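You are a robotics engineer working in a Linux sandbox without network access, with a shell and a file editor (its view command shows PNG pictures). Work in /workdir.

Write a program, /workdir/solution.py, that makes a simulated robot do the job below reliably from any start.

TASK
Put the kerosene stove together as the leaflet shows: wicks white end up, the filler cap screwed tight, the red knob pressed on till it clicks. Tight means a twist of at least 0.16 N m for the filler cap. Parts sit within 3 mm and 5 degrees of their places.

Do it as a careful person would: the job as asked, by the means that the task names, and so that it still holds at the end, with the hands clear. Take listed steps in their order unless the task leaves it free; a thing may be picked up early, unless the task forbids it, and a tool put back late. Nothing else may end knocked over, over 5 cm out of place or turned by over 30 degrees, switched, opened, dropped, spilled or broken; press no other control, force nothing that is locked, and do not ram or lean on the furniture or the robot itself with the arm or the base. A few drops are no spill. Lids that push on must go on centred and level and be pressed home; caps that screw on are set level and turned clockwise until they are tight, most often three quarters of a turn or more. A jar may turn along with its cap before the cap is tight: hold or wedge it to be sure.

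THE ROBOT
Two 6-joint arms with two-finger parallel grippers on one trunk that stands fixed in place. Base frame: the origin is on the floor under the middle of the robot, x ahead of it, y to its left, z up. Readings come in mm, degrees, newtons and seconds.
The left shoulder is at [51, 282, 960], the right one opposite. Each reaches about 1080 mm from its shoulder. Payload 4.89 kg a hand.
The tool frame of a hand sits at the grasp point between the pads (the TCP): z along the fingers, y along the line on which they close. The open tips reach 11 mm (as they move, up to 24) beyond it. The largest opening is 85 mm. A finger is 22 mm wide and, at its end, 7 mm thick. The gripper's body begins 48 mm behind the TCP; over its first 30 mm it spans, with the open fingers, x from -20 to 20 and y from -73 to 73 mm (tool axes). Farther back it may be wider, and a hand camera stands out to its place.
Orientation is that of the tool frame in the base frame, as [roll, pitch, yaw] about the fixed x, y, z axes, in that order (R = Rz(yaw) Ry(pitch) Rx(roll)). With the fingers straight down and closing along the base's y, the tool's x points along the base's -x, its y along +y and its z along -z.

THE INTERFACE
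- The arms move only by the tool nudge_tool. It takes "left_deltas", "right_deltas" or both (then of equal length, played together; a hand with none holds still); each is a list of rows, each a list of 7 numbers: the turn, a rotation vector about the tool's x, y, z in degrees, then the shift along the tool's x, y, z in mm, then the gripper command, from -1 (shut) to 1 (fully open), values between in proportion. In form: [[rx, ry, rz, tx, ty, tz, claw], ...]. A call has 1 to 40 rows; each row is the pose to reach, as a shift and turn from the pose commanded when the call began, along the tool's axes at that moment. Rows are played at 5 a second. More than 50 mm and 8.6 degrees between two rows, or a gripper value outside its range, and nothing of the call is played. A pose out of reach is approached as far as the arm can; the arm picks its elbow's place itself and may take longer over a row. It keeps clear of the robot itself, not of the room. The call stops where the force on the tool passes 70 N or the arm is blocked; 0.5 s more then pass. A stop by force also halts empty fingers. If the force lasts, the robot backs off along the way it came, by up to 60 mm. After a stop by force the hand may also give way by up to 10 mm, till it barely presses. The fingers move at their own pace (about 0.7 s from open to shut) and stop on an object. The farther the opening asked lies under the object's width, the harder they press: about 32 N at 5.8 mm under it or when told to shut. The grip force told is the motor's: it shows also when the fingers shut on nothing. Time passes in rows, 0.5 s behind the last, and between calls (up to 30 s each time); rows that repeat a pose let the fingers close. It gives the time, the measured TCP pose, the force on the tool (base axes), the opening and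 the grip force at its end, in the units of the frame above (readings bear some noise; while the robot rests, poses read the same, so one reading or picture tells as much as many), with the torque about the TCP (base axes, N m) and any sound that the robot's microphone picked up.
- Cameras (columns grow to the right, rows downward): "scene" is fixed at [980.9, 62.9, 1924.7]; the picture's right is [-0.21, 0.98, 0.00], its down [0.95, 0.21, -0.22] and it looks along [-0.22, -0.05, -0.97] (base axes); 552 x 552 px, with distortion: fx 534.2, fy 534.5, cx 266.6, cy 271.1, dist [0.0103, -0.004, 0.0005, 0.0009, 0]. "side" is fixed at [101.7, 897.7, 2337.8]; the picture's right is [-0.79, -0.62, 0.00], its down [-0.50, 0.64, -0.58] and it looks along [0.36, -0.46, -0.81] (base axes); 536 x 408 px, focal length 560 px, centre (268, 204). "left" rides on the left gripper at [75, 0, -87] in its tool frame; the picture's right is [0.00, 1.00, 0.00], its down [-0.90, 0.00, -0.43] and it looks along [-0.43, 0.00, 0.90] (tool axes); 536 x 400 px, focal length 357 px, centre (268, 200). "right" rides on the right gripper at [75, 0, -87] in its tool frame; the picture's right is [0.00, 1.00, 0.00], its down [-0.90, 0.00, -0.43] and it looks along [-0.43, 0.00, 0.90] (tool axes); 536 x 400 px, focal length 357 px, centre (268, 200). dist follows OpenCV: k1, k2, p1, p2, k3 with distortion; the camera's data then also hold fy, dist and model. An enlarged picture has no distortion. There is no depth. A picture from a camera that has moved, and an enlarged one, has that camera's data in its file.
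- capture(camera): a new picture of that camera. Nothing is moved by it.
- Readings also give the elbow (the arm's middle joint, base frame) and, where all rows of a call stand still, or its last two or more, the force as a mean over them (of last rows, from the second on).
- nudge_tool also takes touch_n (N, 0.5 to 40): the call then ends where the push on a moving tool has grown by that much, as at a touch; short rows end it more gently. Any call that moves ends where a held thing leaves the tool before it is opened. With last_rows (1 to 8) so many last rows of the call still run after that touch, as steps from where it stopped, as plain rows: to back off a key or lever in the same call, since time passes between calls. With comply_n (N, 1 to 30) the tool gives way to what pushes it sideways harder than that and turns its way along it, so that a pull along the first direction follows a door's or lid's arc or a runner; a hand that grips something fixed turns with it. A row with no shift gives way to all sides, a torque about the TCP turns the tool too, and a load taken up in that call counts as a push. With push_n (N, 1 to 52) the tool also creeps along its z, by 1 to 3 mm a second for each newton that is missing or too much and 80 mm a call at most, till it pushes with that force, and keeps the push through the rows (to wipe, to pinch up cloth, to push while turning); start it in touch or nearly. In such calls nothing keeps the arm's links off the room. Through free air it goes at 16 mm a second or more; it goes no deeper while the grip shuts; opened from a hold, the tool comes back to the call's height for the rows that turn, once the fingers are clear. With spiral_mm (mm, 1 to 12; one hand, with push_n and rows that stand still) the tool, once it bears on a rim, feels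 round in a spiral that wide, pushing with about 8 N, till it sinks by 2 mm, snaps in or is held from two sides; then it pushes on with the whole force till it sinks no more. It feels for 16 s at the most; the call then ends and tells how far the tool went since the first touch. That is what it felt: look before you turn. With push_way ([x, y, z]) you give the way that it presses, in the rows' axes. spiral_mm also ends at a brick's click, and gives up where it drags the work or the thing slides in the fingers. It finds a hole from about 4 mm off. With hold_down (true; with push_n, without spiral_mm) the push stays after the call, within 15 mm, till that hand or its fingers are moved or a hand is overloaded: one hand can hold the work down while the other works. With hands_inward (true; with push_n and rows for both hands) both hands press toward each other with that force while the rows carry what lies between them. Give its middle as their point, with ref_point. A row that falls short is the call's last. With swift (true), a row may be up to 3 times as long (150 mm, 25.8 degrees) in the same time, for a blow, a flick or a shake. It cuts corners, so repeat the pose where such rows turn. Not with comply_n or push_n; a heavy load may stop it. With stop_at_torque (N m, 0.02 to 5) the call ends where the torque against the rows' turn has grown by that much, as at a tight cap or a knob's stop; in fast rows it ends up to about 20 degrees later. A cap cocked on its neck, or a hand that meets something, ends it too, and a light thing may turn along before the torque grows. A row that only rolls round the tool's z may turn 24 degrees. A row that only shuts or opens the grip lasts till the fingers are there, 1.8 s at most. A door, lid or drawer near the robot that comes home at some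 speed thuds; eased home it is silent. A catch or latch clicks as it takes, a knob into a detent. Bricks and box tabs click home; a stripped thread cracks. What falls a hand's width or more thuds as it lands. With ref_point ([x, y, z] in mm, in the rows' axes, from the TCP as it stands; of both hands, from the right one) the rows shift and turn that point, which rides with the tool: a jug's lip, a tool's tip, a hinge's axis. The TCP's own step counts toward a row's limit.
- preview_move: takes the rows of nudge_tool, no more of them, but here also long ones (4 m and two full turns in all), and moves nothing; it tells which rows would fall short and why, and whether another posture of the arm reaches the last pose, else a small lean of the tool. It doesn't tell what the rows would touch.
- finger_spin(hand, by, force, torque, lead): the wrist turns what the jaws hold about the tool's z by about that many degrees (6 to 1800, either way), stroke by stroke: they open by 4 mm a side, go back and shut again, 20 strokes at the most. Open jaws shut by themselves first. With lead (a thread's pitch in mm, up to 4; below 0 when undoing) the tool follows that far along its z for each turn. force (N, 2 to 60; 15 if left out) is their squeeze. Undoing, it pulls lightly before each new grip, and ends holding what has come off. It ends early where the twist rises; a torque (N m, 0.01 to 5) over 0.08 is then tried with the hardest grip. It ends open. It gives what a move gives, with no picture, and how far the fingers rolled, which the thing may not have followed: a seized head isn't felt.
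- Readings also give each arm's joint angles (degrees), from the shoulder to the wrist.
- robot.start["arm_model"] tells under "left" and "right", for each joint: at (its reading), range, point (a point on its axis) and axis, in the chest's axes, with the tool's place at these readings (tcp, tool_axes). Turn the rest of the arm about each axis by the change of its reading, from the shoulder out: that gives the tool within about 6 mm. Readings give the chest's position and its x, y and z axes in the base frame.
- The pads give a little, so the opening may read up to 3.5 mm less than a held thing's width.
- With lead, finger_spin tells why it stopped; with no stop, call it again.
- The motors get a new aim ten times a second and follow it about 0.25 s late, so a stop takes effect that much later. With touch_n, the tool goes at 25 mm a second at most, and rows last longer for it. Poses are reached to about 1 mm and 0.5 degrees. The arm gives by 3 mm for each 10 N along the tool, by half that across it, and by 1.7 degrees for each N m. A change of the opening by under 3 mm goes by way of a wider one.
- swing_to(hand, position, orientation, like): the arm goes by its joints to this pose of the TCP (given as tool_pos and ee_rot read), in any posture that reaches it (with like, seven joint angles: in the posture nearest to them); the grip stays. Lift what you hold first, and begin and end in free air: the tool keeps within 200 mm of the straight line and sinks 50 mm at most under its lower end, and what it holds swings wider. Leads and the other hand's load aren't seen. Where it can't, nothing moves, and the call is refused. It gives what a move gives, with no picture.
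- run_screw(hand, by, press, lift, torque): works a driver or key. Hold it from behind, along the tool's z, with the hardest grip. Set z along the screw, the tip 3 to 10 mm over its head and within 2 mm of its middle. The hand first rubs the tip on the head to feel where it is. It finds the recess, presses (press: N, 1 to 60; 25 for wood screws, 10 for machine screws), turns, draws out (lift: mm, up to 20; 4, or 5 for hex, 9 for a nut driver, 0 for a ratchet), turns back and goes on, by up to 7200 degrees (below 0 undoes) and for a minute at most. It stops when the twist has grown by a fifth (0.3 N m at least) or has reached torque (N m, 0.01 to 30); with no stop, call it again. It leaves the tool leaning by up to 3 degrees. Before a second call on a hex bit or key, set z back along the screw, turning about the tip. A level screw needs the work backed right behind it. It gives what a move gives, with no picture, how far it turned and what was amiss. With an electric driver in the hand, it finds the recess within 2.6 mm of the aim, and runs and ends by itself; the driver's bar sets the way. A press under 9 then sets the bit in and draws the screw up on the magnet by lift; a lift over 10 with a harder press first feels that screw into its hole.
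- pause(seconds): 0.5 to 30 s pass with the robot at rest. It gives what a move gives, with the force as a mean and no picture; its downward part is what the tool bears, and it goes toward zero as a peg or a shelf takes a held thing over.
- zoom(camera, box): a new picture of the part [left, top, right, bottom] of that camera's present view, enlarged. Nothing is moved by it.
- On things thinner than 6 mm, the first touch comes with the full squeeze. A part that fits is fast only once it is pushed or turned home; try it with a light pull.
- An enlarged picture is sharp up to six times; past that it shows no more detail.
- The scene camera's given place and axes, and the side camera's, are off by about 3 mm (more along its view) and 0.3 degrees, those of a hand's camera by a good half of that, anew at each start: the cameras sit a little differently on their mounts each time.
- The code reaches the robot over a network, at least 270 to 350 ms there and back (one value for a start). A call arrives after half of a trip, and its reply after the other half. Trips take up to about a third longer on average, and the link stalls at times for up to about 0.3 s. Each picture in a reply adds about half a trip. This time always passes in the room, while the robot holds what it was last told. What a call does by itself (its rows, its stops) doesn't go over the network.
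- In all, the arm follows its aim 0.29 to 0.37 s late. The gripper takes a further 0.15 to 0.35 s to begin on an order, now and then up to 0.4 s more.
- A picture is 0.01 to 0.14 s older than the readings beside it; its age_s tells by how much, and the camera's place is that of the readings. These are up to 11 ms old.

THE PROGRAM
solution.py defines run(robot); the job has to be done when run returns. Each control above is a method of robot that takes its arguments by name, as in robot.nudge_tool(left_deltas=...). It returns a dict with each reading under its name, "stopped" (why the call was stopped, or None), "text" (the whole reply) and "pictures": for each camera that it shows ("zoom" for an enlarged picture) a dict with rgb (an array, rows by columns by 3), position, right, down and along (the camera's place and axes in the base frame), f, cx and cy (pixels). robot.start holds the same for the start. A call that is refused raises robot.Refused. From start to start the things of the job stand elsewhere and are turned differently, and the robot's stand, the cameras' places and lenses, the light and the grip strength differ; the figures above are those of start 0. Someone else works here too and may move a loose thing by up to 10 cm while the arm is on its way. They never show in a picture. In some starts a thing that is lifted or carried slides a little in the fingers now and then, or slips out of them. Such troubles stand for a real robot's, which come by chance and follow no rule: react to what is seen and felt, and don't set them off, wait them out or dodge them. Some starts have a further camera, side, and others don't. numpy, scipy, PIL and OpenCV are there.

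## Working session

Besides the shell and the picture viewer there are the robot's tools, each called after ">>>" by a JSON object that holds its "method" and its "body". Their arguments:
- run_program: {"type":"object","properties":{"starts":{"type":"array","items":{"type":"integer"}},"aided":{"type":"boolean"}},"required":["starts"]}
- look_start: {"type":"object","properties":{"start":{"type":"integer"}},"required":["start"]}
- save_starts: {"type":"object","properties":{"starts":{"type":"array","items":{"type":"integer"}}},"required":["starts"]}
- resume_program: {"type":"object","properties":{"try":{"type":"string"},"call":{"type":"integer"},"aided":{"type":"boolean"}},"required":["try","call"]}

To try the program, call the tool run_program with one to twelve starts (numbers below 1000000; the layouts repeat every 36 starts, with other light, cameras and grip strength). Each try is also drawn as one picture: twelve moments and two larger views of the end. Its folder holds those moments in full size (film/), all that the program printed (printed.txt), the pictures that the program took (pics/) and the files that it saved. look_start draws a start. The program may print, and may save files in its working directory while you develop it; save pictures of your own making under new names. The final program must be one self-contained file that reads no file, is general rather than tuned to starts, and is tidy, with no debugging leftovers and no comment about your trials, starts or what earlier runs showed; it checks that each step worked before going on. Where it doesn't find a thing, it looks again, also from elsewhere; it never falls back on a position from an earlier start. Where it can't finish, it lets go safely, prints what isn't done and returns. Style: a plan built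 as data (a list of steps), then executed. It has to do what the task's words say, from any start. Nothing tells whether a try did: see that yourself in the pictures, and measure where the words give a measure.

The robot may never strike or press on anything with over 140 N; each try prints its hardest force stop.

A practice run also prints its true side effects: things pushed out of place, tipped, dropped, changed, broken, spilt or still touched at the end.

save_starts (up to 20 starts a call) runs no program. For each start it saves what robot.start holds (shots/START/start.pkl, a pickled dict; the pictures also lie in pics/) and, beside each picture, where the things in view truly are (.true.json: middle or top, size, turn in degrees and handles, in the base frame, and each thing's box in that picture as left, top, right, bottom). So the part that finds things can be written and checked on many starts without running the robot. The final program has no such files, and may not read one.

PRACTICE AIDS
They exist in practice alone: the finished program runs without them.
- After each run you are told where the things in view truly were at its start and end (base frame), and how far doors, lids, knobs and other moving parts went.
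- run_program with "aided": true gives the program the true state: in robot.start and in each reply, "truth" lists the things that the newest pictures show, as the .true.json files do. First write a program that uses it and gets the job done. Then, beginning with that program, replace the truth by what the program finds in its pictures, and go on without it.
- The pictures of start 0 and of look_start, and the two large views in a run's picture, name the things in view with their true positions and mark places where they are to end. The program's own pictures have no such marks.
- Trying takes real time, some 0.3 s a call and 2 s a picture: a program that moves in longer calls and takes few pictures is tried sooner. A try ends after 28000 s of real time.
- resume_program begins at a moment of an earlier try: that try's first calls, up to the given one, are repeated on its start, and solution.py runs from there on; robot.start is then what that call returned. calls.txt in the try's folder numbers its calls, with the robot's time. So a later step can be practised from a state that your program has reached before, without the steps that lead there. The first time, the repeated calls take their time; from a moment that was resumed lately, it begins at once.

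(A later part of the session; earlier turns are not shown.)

```bash
cd /workdir; cat build.sh; wc -l src/*
```

```text
#!/bin/bash
cd /workdir; cat src/p[1-5]_*.py > solution.py
[ "$1" = final ] || cat dev/hook.py $2 >> solution.py
python -c "import ast;ast.parse(open('solution.py').read())" && wc -l solution.py
  430 src/p1_parts.py
  357 src/p2_sight.py
  334 src/p3_arm.py
  313 src/p4_bench.py
  483 src/p5_job.py
 1917 total
```

```bash
cd /workdir; cat src/p1_parts*; cat src/p2_sight*
```

```text
"""Puts the kerosene stove together in the order of its leaflet.

The fixed camera shows roughly where the parts are. The hand cameras, calibrated on the stove
itself, measure each part before it is gripped, in the hand, and again on its seat.
Lengths are in mm, angles in degrees, forces in N.
"""
import re
from dataclasses import dataclass, field
from functools import lru_cache
from itertools import product
from typing import Callable

import cv2
import numpy as np
from scipy.ndimage import map_coordinates
from scipy.optimize import least_squares
from scipy.spatial.distance import cdist
from scipy.spatial.transform import Rotation

UP = np.array([0.0, 0.0, 1.0])
TABLE = 740.0       # height of the table top
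SIDE_ROOM = 700.0   # how far to its side an arm may always go
WALL_GAP = 165.0    # free room beside the table
TILE = 120.0        # side of the squares in which the table is searched for a lost thing


class Trouble(Exception):
    """A step did not go as planned; it may be tried again."""


class Missing(Exception):
    """A thing is found by none of the cameras."""


# ------------------------------------------------------------------------------------ geometry

def rotation(vector):
    return Rotation.from_rotvec(vector, degrees=True).as_matrix()


def rotation_vector(matrix):
    return Rotation.from_matrix(matrix).as_rotvec(degrees=True)


def polar(radius, angle, z=0.0):
    angle = np.radians(angle)
    return np.stack(np.broadcast_arrays(radius * np.cos(angle), radius * np.sin(angle), z), -1)


def bearing(vector):
    return float(np.degrees(np.arctan2(vector[1], vector[0])))


def wrap(angle):
    return (angle + 180.0) % 360.0 - 180.0


def flat(vector):
    """Length of a vector as seen from above."""
    return np.hypot(vector[..., 0], vector[..., 1])


def unit(vector):
    return vector / np.maximum(np.linalg.norm(vector, axis=-1, keepdims=True), 1e-9)


def from_line(points, a, b):
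    """How far points lie from the line a-b, as seen from above."""
    span = (b - a)[:2]
    share = np.clip((points - a)[..., :2] @ span / max(span @ span, 1e-6), 0, 1)
    return flat(points - a - share[..., None] * (b - a))


@dataclass(frozen=True)
class Pose:
    p: np.ndarray
    R: np.ndarray = field(default_factory=lambda: np.eye(3))

    def __call__(self, points):
        return self.p + np.asarray(points, float) @ self.R.T

    def __matmul__(self, other):
        return Pose(self(other.p), self.R @ other.R)

    def inverse(self):
        return Pose(-self.p @ self.R, self.R.T)

    def shifted(self, by):
        return Pose(self.p + by, self.R)

    def towards(self, other, share):
        swing = rotation(share * rotation_vector(self.R.T @ other.R))
        return Pose(self.p + share * (other.p - self.p), self.R @ swing)

    @property
    def yaw(self):
        return bearing(self.R[:, 0])

    @property
    def lean(self):
        return float(np.degrees(np.arccos(np.clip(self.R[2, 2], -1, 1))))


def standing(place, yaw=0.0):
    return Pose(np.array(place, float), rotation(yaw * UP))


def on_table(pose):
    return standing([*pose.p[:2], TABLE], pose.yaw)


# ------------------------------------------------------------------------------ the parts' shapes
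# Each part has its own frame: the origin in the middle of its foot, z along its axis.

ORIGIN = np.zeros(3)
SPINDLE = polar(101.0, 0.0)
NECK = polar(101.0, -90.0)
SOCKETS = polar(102.0, 45.0 + 90.0 * np.arange(4))
WICK_HOLES = polar(39.0, 22.5 + 45.0 * np.arange(8))
WICK_STORE = [np.array([x, y, 5.0]) for y in (-19, 19) for x in (-54, -18, 18, 54)]
POST_STORE = [np.array([x, 0.0, 5.0]) for x in (-69, -23, 23, 69)]


@dataclass(frozen=True)
class Solid:
    """An upright prism: all that lies between two radii from the line a-b."""
    outer: float
    bottom: float
    top: float
    inner: float = 0.0
    a: np.ndarray = field(default_factory=ORIGIN.copy)
    b: np.ndarray = None

    def ends(self):
        return np.array([self.a, self.a if self.b is None else self.b])

    def points(self):
        rims = [polar(self.outer, np.arange(0, 360, 15.0), z) for z in (self.bottom, self.top)]
        return np.vstack([rim + end for rim in rims for end in self.ends()])

    def beside(self, points, pose):
        """How far points lie to the side of it, as seen from above."""
        return from_line(points, *pose(self.ends() + [[0, 0, self.bottom], [0, 0, self.top]])) - self.outer

    def clearance(self, points):
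        """How far points, given in its frame, are from it. Room beyond its ends counts threefold."""
        radius, z = from_line(points, *self.ends()), points[:, 2]
        return np.max([radius - self.outer, self.inner - radius, 3 * (z - self.top), 3 * (self.bottom - z)], 0)

    def summit(self, pose):
        return pose(self.points())[:, 2].max()

    def covers(self, eye, points, margin):
        """Which points it hides from the eye, if it is wider by the margin (all in its frame)."""
        rays = points - eye + 1e-6
        levels = np.array([[self.bottom + 1.0], [self.top - 1.0]])
        enter, leave = np.sort(np.clip((levels - eye[2]) / rays[:, 2], 0, 1), 0)[..., None]
        a, b = self.ends()
        centres = np.linspace(a, b, int(flat(b - a) / self.outer) + 1)[:, None]
        first, span = (eye + enter * rays - centres)[..., :2], ((leave - enter) * rays)[:, :2]
        share = np.clip(-(first * span).sum(-1) / np.maximum((span * span).sum(-1), 1e-9), 0, 1)
        nearest, farthest = flat(first + share[..., None] * span), np.maximum(flat(first), flat(first + span))
        crosses = (nearest < self.outer + margin) & (farthest > self.inner - margin)
        return crosses.any(0) & (leave > enter)[:, 0]


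def arc(eye, radius, z, side, span, centre=ORIGIN):
    """Part of a level circle: near to an eye above it (1) or far from it (-1); from below, the reverse."""
    count = int(np.clip(np.radians(span) * radius / 1.2, 8, 36))
    middle = bearing((eye - centre) * (side if eye[2] > z else -side))
    return centre + polar(radius, middle + np.linspace(-span, span, count), z)


def circle(radius, z, centre=ORIGIN):
    return centre + polar(radius, np.linspace(0, 360, int(np.clip(3 * radius, 14, 64)), False), z)


def line(a, b, count=12):
    return np.linspace(a, b, count)


def flanks(eye, radius, bottom, top, centre=ORIGIN, count=12):
    """The two straight edges that an upright cylinder shows to the eye."""
    spread = np.degrees(np.arccos(min(radius / max(flat(eye - centre), 1e-6), 1.0)))
    feet = centre + polar(radius, bearing(eye - centre) + np.array([-spread, spread]))
    return [line(foot + bottom * UP, foot + top * UP, count) for foot in feet]


def hollow(eye, radius):
    """The rim of a hole in a part's foot, if that faces the eye."""
    return [polar(radius, np.arange(0, 360, 15.0))] if unit(eye)[2] < -0.2 else []


def tank_outline(eye):
    curves = [circle(4.29, 100.3, hole) for hole in WICK_HOLES]
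    for socket in SOCKETS:
        curves += [circle(6.16, 105.0, socket), arc(eye, 10.0, 104.6, -1, 80, socket),
                   arc(eye, 10.2, 75.7, 1, 60, socket), *flanks(eye, 10.2, 79, 101, socket, 6)]
    return curves + [circle(49.25, 100.3), arc(eye, 71.5, 83.0, -1, 80), arc(eye, 71.5, 75.0, 1, 70),
                     arc(eye, 124.4, 73.7, -1, 80), arc(eye, 124.1, 0.0, 1, 60),
                     arc(eye, 24.1, 106.2, -1, 80), arc(eye, 11.9, 75.5, 1, 80, NECK),
                     arc(eye, 7.7, 75.0, 1, 70, SPINDLE)]


def knob_outline(eye):
    return [arc(eye, 13.0, 17.3, -1, 80), arc(eye, 12.5, 17.3, 1, 60), arc(eye, 13.1, 0.0, 1, 65),
            *flanks(eye, 13.3, 3, 12, count=6), *hollow(eye, KNOB.bore)]


def cap_outline(eye):
    return [arc(eye, 14.0, 14.5, -1, 80), arc(eye, 13.3, 14.0, 1, 60), arc(eye, 14.1, 0.0, 1, 65),
            *flanks(eye, 14.1, 3, 11, count=6), *hollow(eye, CAP.bore)]


def wick_outline(eye):
    return [arc(eye, 3.15, 42.1, -1, 65), arc(eye, 3.9, 30.4, 1, 60), arc(eye, 3.4, 0.0, 1, 55),
            *flanks(eye, 3.9, 3, 28), *flanks(eye, 3.8, 32, 38, count=5)]


def post_outline(eye):
    point = [line(low[0], high[0], 4) for low, high in zip(flanks(eye, 3.6, 140, 141), flanks(eye, 1.2, 145, 146))]
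    return [arc(eye, 5.8, 135.3, 1, 70), arc(eye, 5.2, 0.0, 1, 55), *point,
            *flanks(eye, 5.95, 3, 132, count=24)]


def spreader_outline(eye):
    return [arc(eye, 30.7, 11.8, -1, 85), arc(eye, 30.7, 7.8, 1, 80), arc(eye, 6.8, 11.8, 1, 65),
            arc(eye, 6.9, 26.1, -1, 65), *flanks(eye, 6.8, 14, 24, count=5)]


def tube_outline(radius, height):
    def outline(eye):
        return [arc(eye, radius + 0.4, height - 0.8, -1, 85), arc(eye, radius - 2.7, height + 0.2, 1, 80),
                arc(eye, radius - 0.3, 0.0, 1, 60), *flanks(eye, radius, 6, height - 8)]
    return outline


def ring_outline(eye):
    curves = [arc(eye, 118.0, 5.0, -1, 85), arc(eye, 118.0, 0.0, 1, 85), arc(eye, 84.2, 5.0, 1, 85),
              arc(eye, 84.2, 0.0, -1, 85)]
    for hole, angle in zip(SOCKETS, range(0, 360, 90)):
        along, across = polar(1.0, angle), polar(2.75, angle + 90)
        across = across * np.sign(across @ eye)
        curves += [arc(eye, 4.5, 5.0, 1, 80, hole),
                   line(60 * along - across + 21.1 * UP, 78 * along - across + 21.1 * UP, 6),
                   line(60 * along + across + 6.0 * UP, 78 * along + across + 6.0 * UP, 6)]
    return curves


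def block_outline(length, width, height):
    def outline(eye):
        corners = np.array([[1, 1], [-1, 1], [-1, -1], [1, -1], [1, 1]]) * [length / 2, width / 2]
        curves = []
        for a, b in zip(corners, corners[1:]):
            z = 0.0 if (eye[:2] - a) @ (a + b) > 0 else height
            curves.append(line([*(0.9 * a + 0.1 * b), z], [*(0.1 * a + 0.9 * b), z], 16))
        return curves
    return outline


# Tints are weights on the logarithms of red, green and blue; a part stands out from the table by 1.
GREEN, RED, BRASS = np.array([-4, 4, 0]), np.array([1.6, -1.6, 0]), np.array([0, 1.8, -1.8])
WOOD, DARK, SLATE = np.array([3, 0, -3]), np.full(3, -0.7), np.array([0, -6, 6])


def probes(tint, radius, z, beside, heights, count=20):
    """Points on a circle that bear the tint, each with points beside it that show the table."""
    return [(tint, polar(radius, angle, z), [polar(beside, angle, height) for height in heights])
            for angle in np.linspace(0, 360, count, False) + 9]


def tube_probes(tint, radius, height):
    return (probes(tint, radius, height / 2, radius + 5, (0, height), 28)
            + probes(tint, radius, height / 2, radius - 6, (0, height), 10))


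def block_probes(length, width, height):
    edge = [(u, v) for u in np.linspace(-1, 1, 6) for v in (-1, 1)]
    edge += [(u, v) for u in (-1, 1) for v in (-0.6, 0, 0.6)]
    return [(WOOD, np.array([u * (length / 2 - 4), v * (width / 2 - 4), height]),
             [np.array([u * (length / 2 + 5), v * (width / 2 + 5), z]) for z in (0, height)])
            for u, v in edge]


@dataclass(frozen=True)
class Grip:
    """How a part is held."""
    tips: float             # height of the finger tips over its foot
    width: float            # opening while it is held
    approach: float         # opening on the way to it
    release: float          # opening that lets it go
    tilts: tuple            # leans of the tool that may be used
    floor: float = -np.inf  # height over its foot that the corners of the tips must clear
    ahead: float = 0.0      # how far the middle of the pads lies beyond its axis
    aside: float = 0.0      # how far from its axis the pinch lies, along the line of closing


@dataclass(frozen=True, eq=False)
class Kind:
    name: str
    solids: list
    outline: Callable
    probes: list = ()
    symmetry: float = 0.0   # turn after which it looks the same; 0 for round things
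    grip: Grip = None
    bore: float = 0.0       # radius of a hole in its foot that tells its two ends apart

    @property
    def radius(self):
        return max(solid.outer + flat(solid.ends()).max() for solid in self.solids)

    @property
    def height(self):
        return max(solid.top for solid in self.solids)

    @property
    def size(self):
        return max(self.radius, self.height / 2)

    @property
    def middle(self):
        return self.height / 2 * UP

    def points(self):
        return np.vstack([solid.points() for solid in self.solids])

    def turned(self, pose, turn):
        """The pose after a turn about the part's middle."""
        return Pose(pose(self.middle) - turn @ pose.R @ self.middle, turn @ pose.R)

    def reversed(self, pose):
        """The pose with the part's ends changed round."""
        return self.turned(pose, rotation(180 * pose.R[:, 1]))

    def lying(self, place, heading):
        """The pose in which it lies on that place with its top towards the heading."""
        upright = standing(place + self.radius * UP - self.middle, heading)
        return self.turned(upright, rotation(polar(90.0, heading + 90)))


ANY_TILT = (0, 8, 15, 22, 29, 36, 43, 50)
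ROD_TILTS = (0, 8, 15, 22, 29, 36, 43, -43, 50, -50, 57, -57)
ALL_TILTS = (0, *(side * tilt for tilt in (15, 22, 29, 36, 43, 50, 57, 75, 90) for side in (1, -1)))
TANK = Kind('tank',
            [Solid(124, 0, 75), Solid(71, 73, 84), Solid(49.5, 82, 100), Solid(24.5, 98, 108),
             Solid(4, 73, 94, a=SPINDLE), Solid(10, 73, 90, a=NECK),
             *(Solid(10, 73, 105, a=socket) for socket in SOCKETS)],
            tank_outline, probes(GREEN, 115, 75, 130, (0, 75)) + probes(GREEN, 80, 75, 64, (85,)),
            360, Grip(99, 48.1, 62, 62, ANY_TILT[:7], floor=97.5, ahead=6))
KNOB = Kind('red knob', [Solid(13.4, 0, 18)], knob_outline, probes(RED, 8, 15, 19, (0, 18), 12),
            0, Grip(5, 26.9, 45, 42, ANY_TILT[:5], floor=0.5), bore=3.4)
CAP = Kind('filler cap', [Solid(14.4, 0, 15)], cap_outline, probes(BRASS, 9, 13, 20, (0, 16), 12),
           0, Grip(4, 28.6, 47, 44, (0,), floor=0.5), bore=9.5)
WICK = Kind('wick', [Solid(4, 0, 42)], wick_outline, grip=Grip(28, 8.0, 22, 17, ROD_TILTS))
POST = Kind('post', [Solid(6, 0, 146)], post_outline, grip=Grip(119, 11.4, 28, 24, ROD_TILTS))
INNER = Kind('inner chimney', [Solid(28, 0, 75, 25)], tube_outline(28, 75),
             tube_probes(DARK, 26.5, 75), 0, Grip(55, 55.2, 75, 70, ANY_TILT[:7]))
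SPREADER = Kind('flame spreader', [Solid(31, 0, 11), Solid(6.5, 11, 27)], spreader_outline,
                probes(DARK, 26, 11, 36, (11,), 14) + probes(SLATE, 18, 11, 38, (11,), 14),
                0, Grip(14, 13.2, 32, 28, ANY_TILT[:5], floor=11.5))
OUTER = Kind('outer chimney', [Solid(53, 0, 95, 50)], tube_outline(53, 95),
             tube_probes(DARK, 51.5, 95), 0, Grip(78, 4.1, 16, 10, ANY_TILT[:5], aside=51.5))
SHIELD = Kind('heat shield', [Solid(75.5, 0, 110, 72.5)], tube_outline(75.5, 110),
              tube_probes(GREEN, 74, 110), 0, Grip(91, 3.6, 16, 11, ANY_TILT[:5], aside=74))
RING = Kind('pan support',
            [Solid(118, 0, 4.7, 84),
< truncated lines 367-521 >
...p in (ranges.get(name, (0, 1)) for name in ('x', 'y', 'z', 'rx', 'ry', 'rz'))]
    return np.stack(np.meshgrid(*axes, indexing='ij'), -1).reshape(-1, 6)


def shifts(frame, **ranges):
    """All shifts on a grid along the axes of a frame."""
    return lattice(**ranges) @ np.kron(np.eye(2), frame.R.T)


class Match:
    """Lays the outline of a part over pictures of it, in which other things may cover it."""

    def __init__(self, kind, views, others=()):
        self.kind, self.views, self.others = kind, views, others

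    def traces(self, pose):
        """For each view: the outline's visible points, their pixels and their normals there."""
        for view in self.views:
            eye = view.camera.p
            curves = self.kind.outline(pose.inverse()(eye))
            if not curves:
                continue
            points = np.vstack(curves)
            ahead = points + 0.1 * unit(np.vstack([np.gradient(curve, axis=0) for curve in curves]))
            pixels = view.project(pose(points))
            normals = unit(view.project(pose(ahead)) - pixels)[:, ::-1] * [1, -1]
            seen = view.shows(pixels) & ~Thing(self.kind, pose).covers(eye, pose(points), -1.0)
            for other in self.others:
                seen &= ~other.covers(eye, pose(points), 0.8)
            if seen.sum() > 5:
                yield view, points[seen], pixels[seen], normals[seen]

    def scores(self, pose, motions, pivot, tolerance):
        """For each motion, how well the moved outline lies on edges (up to 1)."""
        turns, total, count = rotation(motions[:, 3:]).transpose(0, 2, 1), np.zeros(len(motions)), 0
        for view, points, _, normals in self.traces(pose):
            edges = view.edge_field(tolerance * view.scale(pose.p))
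            for some in (slice(k, k + 500) for k in range(0, len(motions), 500)):
                places = (pose(points) - pivot) @ turns[some] + (pivot + motions[some, None, :3])
                total[some] += (view.at(edges, view.project(places)) @ (normals @ [1, -1j]) ** 2).real
            count += len(points)
        return total / max(count, 20)

    def search(self, poses, motions, pivot, tolerance):
        """The best that the motions make of any of the poses."""
        scores = np.array([self.scores(pose, motions, pivot, tolerance) for pose in poses])
        start, motion = np.unravel_index(scores.argmax(), scores.shape)
        return moved(poses[start], motions[motion], pivot)

    def merit(self, pose, tolerance):
        return self.scores(pose, lattice(), pose.p, tolerance)[0]

    def roam(self, poses):
        """The best that a random search, narrowing in rounds, makes of any of the poses."""
        kind, random = self.kind, np.random.default_rng(0)
        turn = np.degrees(1 / max(kind.size, 30))
        for spread, keep in ((8.0, 16), (4.0, 8), (2.0, 4), (1.0, 1)):
            motions = np.vstack([np.zeros(6), random.normal(0, spread * np.repeat([1, turn], 3), (3000, 6))])
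            tolerance = 0.4 + spread / 4
            poses = [self.search([pose], motions, pose(kind.middle), tolerance) for pose in poses]
            poses = sorted(poses, key=lambda pose: -self.merit(pose, tolerance))[:keep]
        return poses[0]

    def tint(self, tint, points):
        """How strong a tint is at these points."""
        return np.mean([np.median(np.log(view.at(view.tones, view.project(points))) @ tint) for view in self.views])

    def extent(self, pose):
        """How many points of the outline are in sight."""
        return sum(len(points) for _, points, _, _ in self.traces(pose))

    def sightings(self, pose, reach):
        """The edges found within so many mm of the outline."""
        found = []
        for view, points, pixels, normals in self.traces(pose):
            offsets, good = view.nearest_edges(pixels, normals, max(1.5, reach * view.scale(pose.p)))
            found.append((view, points[good], (pixels + offsets[:, None] * normals)[good], normals[good]))
        return found

    @staticmethod
    def misses(pose, sightings):
        return np.concatenate([np.zeros(0)] + [((view.project(pose(points)) - pixels) * normals).sum(1)
                                               for view, points, pixels, normals in sightings])

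    def refine(self, pose, freedom, pivot, reaches=(2.0, 1.0, 0.6)):
        """Fits the pose; freedom tells how far it may be off in each of the six motions."""
        basis = np.diag(np.array(freedom, float))
        basis = basis[basis.any(1)]
        amounts = np.zeros(len(basis))
        for reach in reaches:
            sightings = self.sightings(moved(pose, amounts @ basis, pivot), reach)
            amounts = least_squares(
                lambda x: np.append(self.misses(moved(pose, x @ basis, pivot), sightings), 0.7 * x),
                amounts, loss='cauchy', f_scale=max(reach, 0.5), max_nfev=15).x
        return moved(pose, amounts @ basis, pivot)

    def support(self, pose):
        """The share of the visible outline that lies on an edge of the right direction."""
        hits = []
        for view, _, pixels, normals in self.traces(pose):
            slack = max(0.8, view.slack * view.scale(pose.p))
            offsets, good = view.nearest_edges(pixels, normals, 2 * slack)
            edges = view.at(view.edge_field(0.8), pixels + offsets[:, None] * normals)
            aligned = (edges * (normals @ [1, -1j]) ** 2).real > 0.6 * np.abs(edges)
            hits += list(good & aligned & (np.abs(offsets) < slack))
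        return sum(hits) / max(len(hits), 20)

    def fit_standing(self, pose, reach, turns=(0,)):
        """Fits a thing that stands flat on the table, up to so far from where it is expected."""
        turn, poses = 4 if self.kind.symmetry else 0, [pose @ standing(ORIGIN, yaw) for yaw in turns]
        pose = self.search(poses, lattice(x=(reach, 1.5), y=(reach, 1.5), rz=(turn, 1)), pose.p, 1.0)
        pose = self.search([pose], lattice(x=(3, 0.5), y=(3, 0.5), rz=(turn / 4, 0.5)), pose.p, 0.4)
        return self.refine(pose, (3, 3, 0, 0, 0, turn / 2), pose.p, (1.5, 1.0, 0.6))

    def fit_turn(self, pose):
        """Fits the tank's turn: its sockets tell it but for quarter turns; spindle and neck are not green."""
        def likelihood(option):
            green = sum(self.tint(GREEN, option(circle(5, 83, place))) for place in (SPINDLE, NECK))
            return self.support(option) - 0.1 * green

        pose = self.fit_standing(pose, 3, range(0, 90, 6))
        quarters = [pose @ standing(ORIGIN, yaw) for yaw in range(0, 360, 90)]
        return self.fit_standing(max(quarters, key=likelihood), 1.5)

    def fit_stored(self, pose):
        """Fits a wick or a post that leans in its hole."""
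        lean = np.degrees(6 / self.kind.height)
        pose = self.search([pose], lattice(rx=(lean, lean / 8), ry=(lean, lean / 8)), pose.p, 0.7)
        return self.refine(pose, (0.5, 0.5, 0, 2, 2, 0), pose.p, (1.2, 0.6))

    def best(self, *poses):
        """The pose that lies best on the edges; the first one unless another is clearly better."""
        return poses[np.argmax([self.support(pose) + 0.03 * (pose is poses[0]) for pose in poses])]

    def polish(self, pose, pivot):
        """Fits all freedoms from near by. A rod is also tried along its length, which its flanks do not tell."""
        freedom = (3, 3, 3, 3, 3, 2 if self.kind.symmetry or pose.lean > 20 else 0)
        pose = self.refine(pose, freedom, pivot, (1.5, 0.8, 0.5))
        if self.kind not in RODS:
            return pose
        along = self.search([pose], shifts(pose, z=(20, 0.5)), pivot, 0.5)
        return self.best(pose, self.refine(along, freedom, pivot, (0.8, 0.5)))

    def fit_across(self, pose):
        """Fits a part to a single picture, which tells little of its distance if it is thin."""
        pose = self.search([pose], shifts(self.views[0].camera, x=(3, 0.5), y=(3, 0.5)), pose.p, 0.5)
        freedom = np.repeat([self.kind.radius / 25, 0.3], 3)
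        return self.refine(pose, freedom, pose(self.kind.middle), (1.2, 0.8))

    def fit_free(self, pose, pivot):
        """Fits all freedoms of a part. If it is not near the pose, it may have slid, swung or rolled."""
        lean = np.degrees(1.5 / max(self.kind.height, self.kind.radius, 30))
        fit = self.polish(pose, pivot)
        if self.support(fit) < 0.72:
            motions = lattice(x=(3, 1.5), y=(3, 1.5), z=(12, 1.5), rx=(5 * lean, lean), ry=(5 * lean, lean))
            fit = self.best(fit, self.polish(self.search([pose], motions, pivot, 1.0), pivot))
        if self.support(fit) < 0.62:
            lower = [pose.shifted(-z * UP) for z in np.linspace(0, min(self.kind.size, 30), 6)]
            fit = self.best(fit, self.polish(self.roam([fit, *lower]), pivot))
        return fit

    def brass_end(self, pose):
        """How much more like brass a wick's foot looks than its top."""
        return self.tint(BRASS, pose(line(3 * UP, 10 * UP))) - self.tint(BRASS, pose(line(32 * UP, 39 * UP)))

    def hollow_foot(self, pose):
        """How clearly the hole in a part's foot is seen (up to 0.5) or missed (-0.5); 0 if it faces away."""
        rim, shares = Kind('hole', [], lambda eye: hollow(eye, self.kind.bore)), []
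        for view in self.views if self.kind.bore else ():
            match = Match(rim, [view], self.others)
            if match.extent(pose) >= 20:
                fit = match.search([pose], shifts(pose, x=(1.5, 0.5), y=(1.5, 0.5)), pose.p, 0.3)
                shares.append(match.support(match.refine(fit, (1, 1, 1, 0, 0, 0), pose.p, (0.6,))))
        return np.mean(shares or 0.5) - 0.5

    def likelihood(self, pose):
        """How well a pose suits the pictures, with what tells the part's ends apart."""
        if self.kind in TUBES:
            return self.support(pose) + 0.5 * np.sign(pose.R[2, 2] - 0.3 * pose.R[0, 2])
        if self.kind is WICK:
            return self.support(pose) + min(self.brass_end(pose), 0.3)
        ends = self.hollow_foot(pose) - self.hollow_foot(self.kind.reversed(pose))
        return self.support(pose) + ends + 0.1 * pose.R[2, 2]

    def right_way_round(self, pose):
        """Fits a part both ways round, and tells which end is its top."""
        options = (pose, self.kind.reversed(pose))
        return max((self.polish(option, option(self.kind.middle)) for option in options), key=self.likelihood)


class Survey:
    """The table as a picture shows it from above, for finding things by their tints."""
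    STEP, BORDER = 2.0, 70

    def __init__(self, view):
        self.view, self.layers = view, {}
        self.logs = np.log(view.rgb.astype(np.float32) + 6)
        self.xs, self.ys = np.arange(420, 1320, self.STEP), np.arange(-860, 800, self.STEP)
        self.grid = np.stack(np.meshgrid(self.xs, self.ys, TABLE, indexing='ij'), -1)[:, :, 0]
        top = self.rectified(0)
        middle = (np.abs(self.grid[..., 0] - 870) < 200) & (np.abs(self.grid[..., 1]) < 480)
        self.colour = np.nanmedian(top[middle], 0)
        self.edge = max(self.near_edge(top[:, np.abs(self.ys - y) < 200]) for y in (-200, 200))

    def rectified(self, z):
        pixels = self.view.project(self.grid + z * UP).astype(np.float32)
        return cv2.remap(self.logs, pixels[..., 0], pixels[..., 1], cv2.INTER_LINEAR,
                         borderValue=(np.nan,) * 3)

    def near_edge(self, strip):
        """Where the dark floor gives way to the table."""
        rise = np.nan_to_num(strip[4:, :, 1] - strip[:-4, :, 1])
        return self.xs[2:-2][np.median(rise, 1)[self.xs[2:-2] < 800].argmax()]

    def layer(self, tint, z):
        """How strong the tint is at that height, and how much the colour there is the table's."""
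        if (tuple(tint), z) not in self.layers:
            logs = np.nan_to_num(self.rectified(z) - self.colour)
            cast = np.hypot(0.6 * (logs[..., 0] - logs[..., 1]), logs[..., 1] - logs[..., 2])
            bare = np.clip(1.7 - cast / 0.1, 0.4, 1) if tint is not GREEN else np.ones_like(cast)
            self.layers[tuple(tint), z] = logs @ tint.astype(np.float32), bare
        return self.layers[tuple(tint), z]

    def tint_scores(self, kind, yaw, cells):
        """How well the probes of a kind stand out from the table, for each of the cells."""
        def shifted(image, offset):
            steps = np.round(turn @ offset / self.STEP).astype(int)
            return image[tuple(slice(c.start + k, c.stop + k, c.step) for c, k in zip(cells, steps))]

        total, turn = 0, rotation(yaw * UP)
        for tint, point, beside in kind.probes:
            own, best = shifted(self.layer(tint, point[2])[0], point), -0.5
            for spot in beside:
                other, bare = (shifted(image, spot) for image in self.layer(tint, spot[2]))
                best = np.maximum(best, np.minimum(own - other, 1) * bare)
            total = total + best
        return total / len(kind.probes)

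    def candidates(self, kind, others, count):
        """The best places for such a thing on the table, clear of the others, with their scores."""
        whole = [slice(self.BORDER, len(axis) - self.BORDER, 2) for axis in (self.xs, self.ys)]
        places = self.grid[tuple(whole)]
        yaws = np.linspace(0, kind.symmetry, 18 if kind.symmetry == 180 else 1, False)
        score = np.max([self.tint_scores(kind, yaw, whole) for yaw in yaws], 0)
        score[places[..., 0] < self.edge] = -1
        for other in others:
            score[other.room(places) < 0.7 * kind.solids[0].outer] = -1
        for _ in range(count):
            cell = np.unravel_index(score.argmax(), score.shape)
            score[flat(places - places[cell]) < 40] = -1
            near = [slice(c.start + 2 * k - 2, c.start + 2 * k + 3) for c, k in zip(whole, cell)]
            yaws = np.arange(0, kind.symmetry or 1, 3.0)
            fine = np.array([self.tint_scores(kind, yaw, near) for yaw in yaws])
            weights = np.exp((fine - fine.max()) / 0.02)
            place = np.average(self.grid[tuple(near)].reshape(-1, 3), 0, weights.sum(0).ravel())
            yield float(fine.max()), standing(place, yaws[weights.sum((1, 2)).argmax()])

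    def guesses(self, kind, others):
        """Likely places for such a thing, the best first. Tubes have little colour, so outlines count too."""
        found = list(self.candidates(kind, others, 30 if kind is INNER else 8 if kind in TUBES else 2))
        if kind in TUBES:
            match, around = Match(kind, [self.view]), lattice(x=(32, 2), y=(32, 2))
            fits = [(score, match.search([pose], around, pose.p, 1.5)) for score, pose in found]
            found = [(min(score, 0.46), pose) for score, pose in found[:1]]
            found += [(min(score + 0.3, match.merit(pose, 1.5)), pose) for score, pose in fits
                      if all(other.room(pose.p) > 0.7 * kind.radius for other in others)]
        return [pose for score, pose in sorted(found, key=lambda entry: -entry[0])[:5] if score > 0.45]
```

```bash
cd /workdir; sed -n 360,430p src/p1_parts.py; sed -n 1,95p src/p2_sight.py
```

```text
                0, Grip(14, 13.2, 32, 28, ANY_TILT[:5], floor=11.5))
OUTER = Kind('outer chimney', [Solid(53, 0, 95, 50)], tube_outline(53, 95),
             tube_probes(DARK, 51.5, 95), 0, Grip(78, 4.1, 16, 10, ANY_TILT[:5], aside=51.5))
SHIELD = Kind('heat shield', [Solid(75.5, 0, 110, 72.5)], tube_outline(75.5, 110),
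              tube_probes(GREEN, 74, 110), 0, Grip(91, 3.6, 16, 11, ANY_TILT[:5], aside=74))
RING = Kind('pan support',
            [Solid(118, 0, 4.7, 84),
             *(Solid(2.5, 4.7, 21.5, a=polar(54, a), b=polar(116, a)) for a in range(0, 360, 90))],
            ring_outline,
            probes(DARK, 113, 5, 123, (0,)) + probes(SLATE, 92, 5, 76, (0,))
            + [(DARK, polar(r, a, 14), [polar(r, a + 14, 0), polar(r, a - 14, 0)])
               for a in range(0, 360, 90) for r in (60, 68, 76)],
            90, Grip(7, 65.7, 85, 80, ANY_TILT[:4], floor=5.5, aside=83))
WICK_BLOCK = Kind('wick block', [Solid(40, 0, 17, a=polar(-46, 0), b=polar(46, 0))],
                  block_outline(145, 75, 17), block_probes(145, 75, 17), 180)
POST_BLOCK = Kind('post block', [Solid(32, 0, 30, a=polar(-74, 0), b=polar(74, 0))],
                  block_outline(190, 60, 30), block_probes(190, 60, 30), 180)
RODS, TUBES = (WICK, POST), (INNER, OUTER, SHIELD)


class Thing:
    """A part or a block, and what is known of its whereabouts."""

    def __init__(self, kind, place=None, on=None):
        self.kind = kind
        self.on = on                # the block, the tank or the arm that bears it; None if it is loose
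        self.place = place          # its pose in the frame of what bears it
        self.lost = place is None
        self.source = None          # what bore it, and where, before it was last gripped
        self.seat = None            # the seat that it was picked for

    @property
    def pose(self):
        return self.on.pose @ self.place if self.on else self.place

    @property
    def held(self):
        return self.on is not None and not isinstance(self.on, Thing)

    @property
    def known(self):
        return not self.lost and (self.on is None or self.held or self.on.known)

    @property
    def stands(self):
        """Whether it stands flat on the table."""
        return self.on is None and self.place.lean < 4 and abs(self.place.p[2] - TABLE) < 3

    @property
    def astray(self):
        """Whether it lies or leans where it fell."""
        return self.on is None and not self.stands

    @property
    def middle(self):
        return self.pose(self.kind.middle)

    def points(self):
        return self.pose(self.kind.points())

    def note(self, pose, on):
        self.on, self.place = on, on.pose.inverse() @ pose if on else pose

    def room(self, points):
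        """How far points lie from its footprint."""
        return self.kind.solids[0].beside(points, self.pose)

    def covers(self, eye, points, margin):
        inward = self.pose.inverse()
        eye, points = inward(eye), inward(points)
        return np.any([solid.covers(eye, points, margin) for solid in self.kind.solids], 0)

# ------------------------------------------------------------------------------------- pictures

class View:
    """One picture and the camera that took it."""

    def __init__(self, picture, arm=None):
        self.rgb, self.arm = picture['rgb'], arm
        u, _, vt = np.linalg.svd(np.array([picture['right'], picture['down'], picture['along']]).T)
        self.told = Pose(np.array(picture['position'], float), u @ vt)
        self.focal = np.array([picture['f'], picture.get('fy', picture['f'])])
        self.centre = np.array([picture['cx'], picture['cy']]) - 0.5
        self.distortion = picture.get('dist')
        self.size = np.array(self.rgb.shape[1::-1])
        self.hidden = np.zeros(self.rgb.shape[:2], np.uint8)
        self.tones = cv2.GaussianBlur(np.sqrt(self.rgb.astype(np.float32) + 4) * 16, (0, 0), 0.7)
        self.slack = 0.35 if arm and arm.calibrated else 0.8        # how far an outline may be off
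        self.fields = {}

    @property
    def camera(self):
        return self.told.shifted(-self.arm.bias) @ self.arm.mount_error if self.arm else self.told

    def project(self, points, camera=None):
        camera = camera or self.camera
        local = (points - camera.p) @ camera.R
        xy = local[..., :2] / np.maximum(local[..., 2:], 1.0)
        if self.distortion is not None:
            k1, k2, p1, p2, k3 = self.distortion
            x, y = np.moveaxis(np.clip(xy, -1.5, 1.5), -1, 0)
            r2 = x * x + y * y
            gain = 1 + r2 * (k1 + r2 * (k2 + r2 * k3))
            xy = np.stack([x * gain + 2 * p1 * x * y + p2 * (r2 + 2 * x * x),
                           y * gain + p1 * (r2 + 2 * y * y) + 2 * p2 * x * y], -1)
        return self.centre + self.focal * xy

    def scale(self, point):
        """Pixels to the mm at that point."""
        return self.focal[0] / np.linalg.norm(point - self.told.p)

    def at(self, image, pixels):
        spot = np.clip(np.round(pixels).astype(int), 0, self.size - 1)
        return image[spot[..., 1], spot[..., 0]]

    def shows(self, pixels):
        return np.all((pixels > 3) & (pixels < self.size - 4), -1) & (self.at(self.hidden, pixels) == 0)

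    def hide(self, bodies):
        """Marks what these convex bodies cover."""
        for corners in bodies:
            if self.camera.inverse()(corners)[:, 2].min() > 20:
                hull = cv2.convexHull(self.project(corners).astype(np.int32))
                cv2.fillConvexPoly(self.hidden, hull, 1)
                cv2.polylines(self.hidden, [hull], True, 1, 5)

    def edge_field(self, blur):
        """For each pixel a complex number: twice the angle of its edge, near 1 in size if clear."""
        blur = max(round(2 * blur) / 2, 0.5)
        if blur not in self.fields:
            tones = cv2.GaussianBlur(self.tones, (0, 0), blur)
            gx, gy = (cv2.Sobel(tones, cv2.CV_32F, *order, scale=0.125) for order in ((1, 0), (0, 1)))
            edges = ((gx + 1j * gy) ** 2).sum(-1) / ((gx ** 2 + gy ** 2).sum(-1) + 16 / (1 + blur ** 2))
            edges[[0, -1]] = edges[:, [0, -1]] = 0
            self.fields[blur] = edges
        return np.where(self.hidden, 0, self.fields[blur])

    def nearest_edges(self, pixels, normals, reach):
        """Offsets along the normals to the clearest edges within reach, and which were found."""
        steps = np.arange(-reach - 1, reach + 1.01, 0.25)
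        rays = pixels[:, None] + steps[:, None] * normals[:, None]
        tones = np.stack([map_coordinates(self.tones[..., channel], [rays[..., 1], rays[..., 0]],
                                          order=1, mode='nearest') for channel in range(3)], -1)
        slope, steps = np.linalg.norm(tones[:, 4:] - tones[:, :-4], axis=-1), steps[2:-2]
        peak = (slope[:, 1:-1] >= slope[:, :-2]) & (slope[:, 1:-1] > slope[:, 2:])
        merit = peak * slope[:, 1:-1] * np.exp(-(steps[1:-1] / reach) ** 2)
        best, rows = merit.argmax(1) + 1, np.arange(len(pixels))
        before, top, after = (slope[rows, best + k] for k in (-1, 0, 1))
        offsets = steps[best] + 0.125 * (before - after) / np.minimum(before - 2 * top + after, -1e-6)
        return offsets, (merit.max(1) > 0) & (top > 2.5)


def moved(pose, motion, pivot):
    """The pose after a shift (first three) and a turn about the pivot (last three)."""
    turn = rotation(motion[3:])
    return Pose(pivot + turn @ (pose.p - pivot) + motion[:3], turn @ pose.R)


def lattice(**ranges):
    """All motions on a grid, from (reach, step) for any of x, y, z, rx, ry, rz."""
    axes = [np.arange(-reach, reach + step / 2, step)
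            for reach, step in (ranges.get(name, (0, 1)) for name in ('x', 'y', 'z', 'rx', 'ry', 'rz'))]
    return np.stack(np.meshgrid(*axes, indexing='ij'), -1).reshape(-1, 6)


def shifts(frame, **ranges):
```

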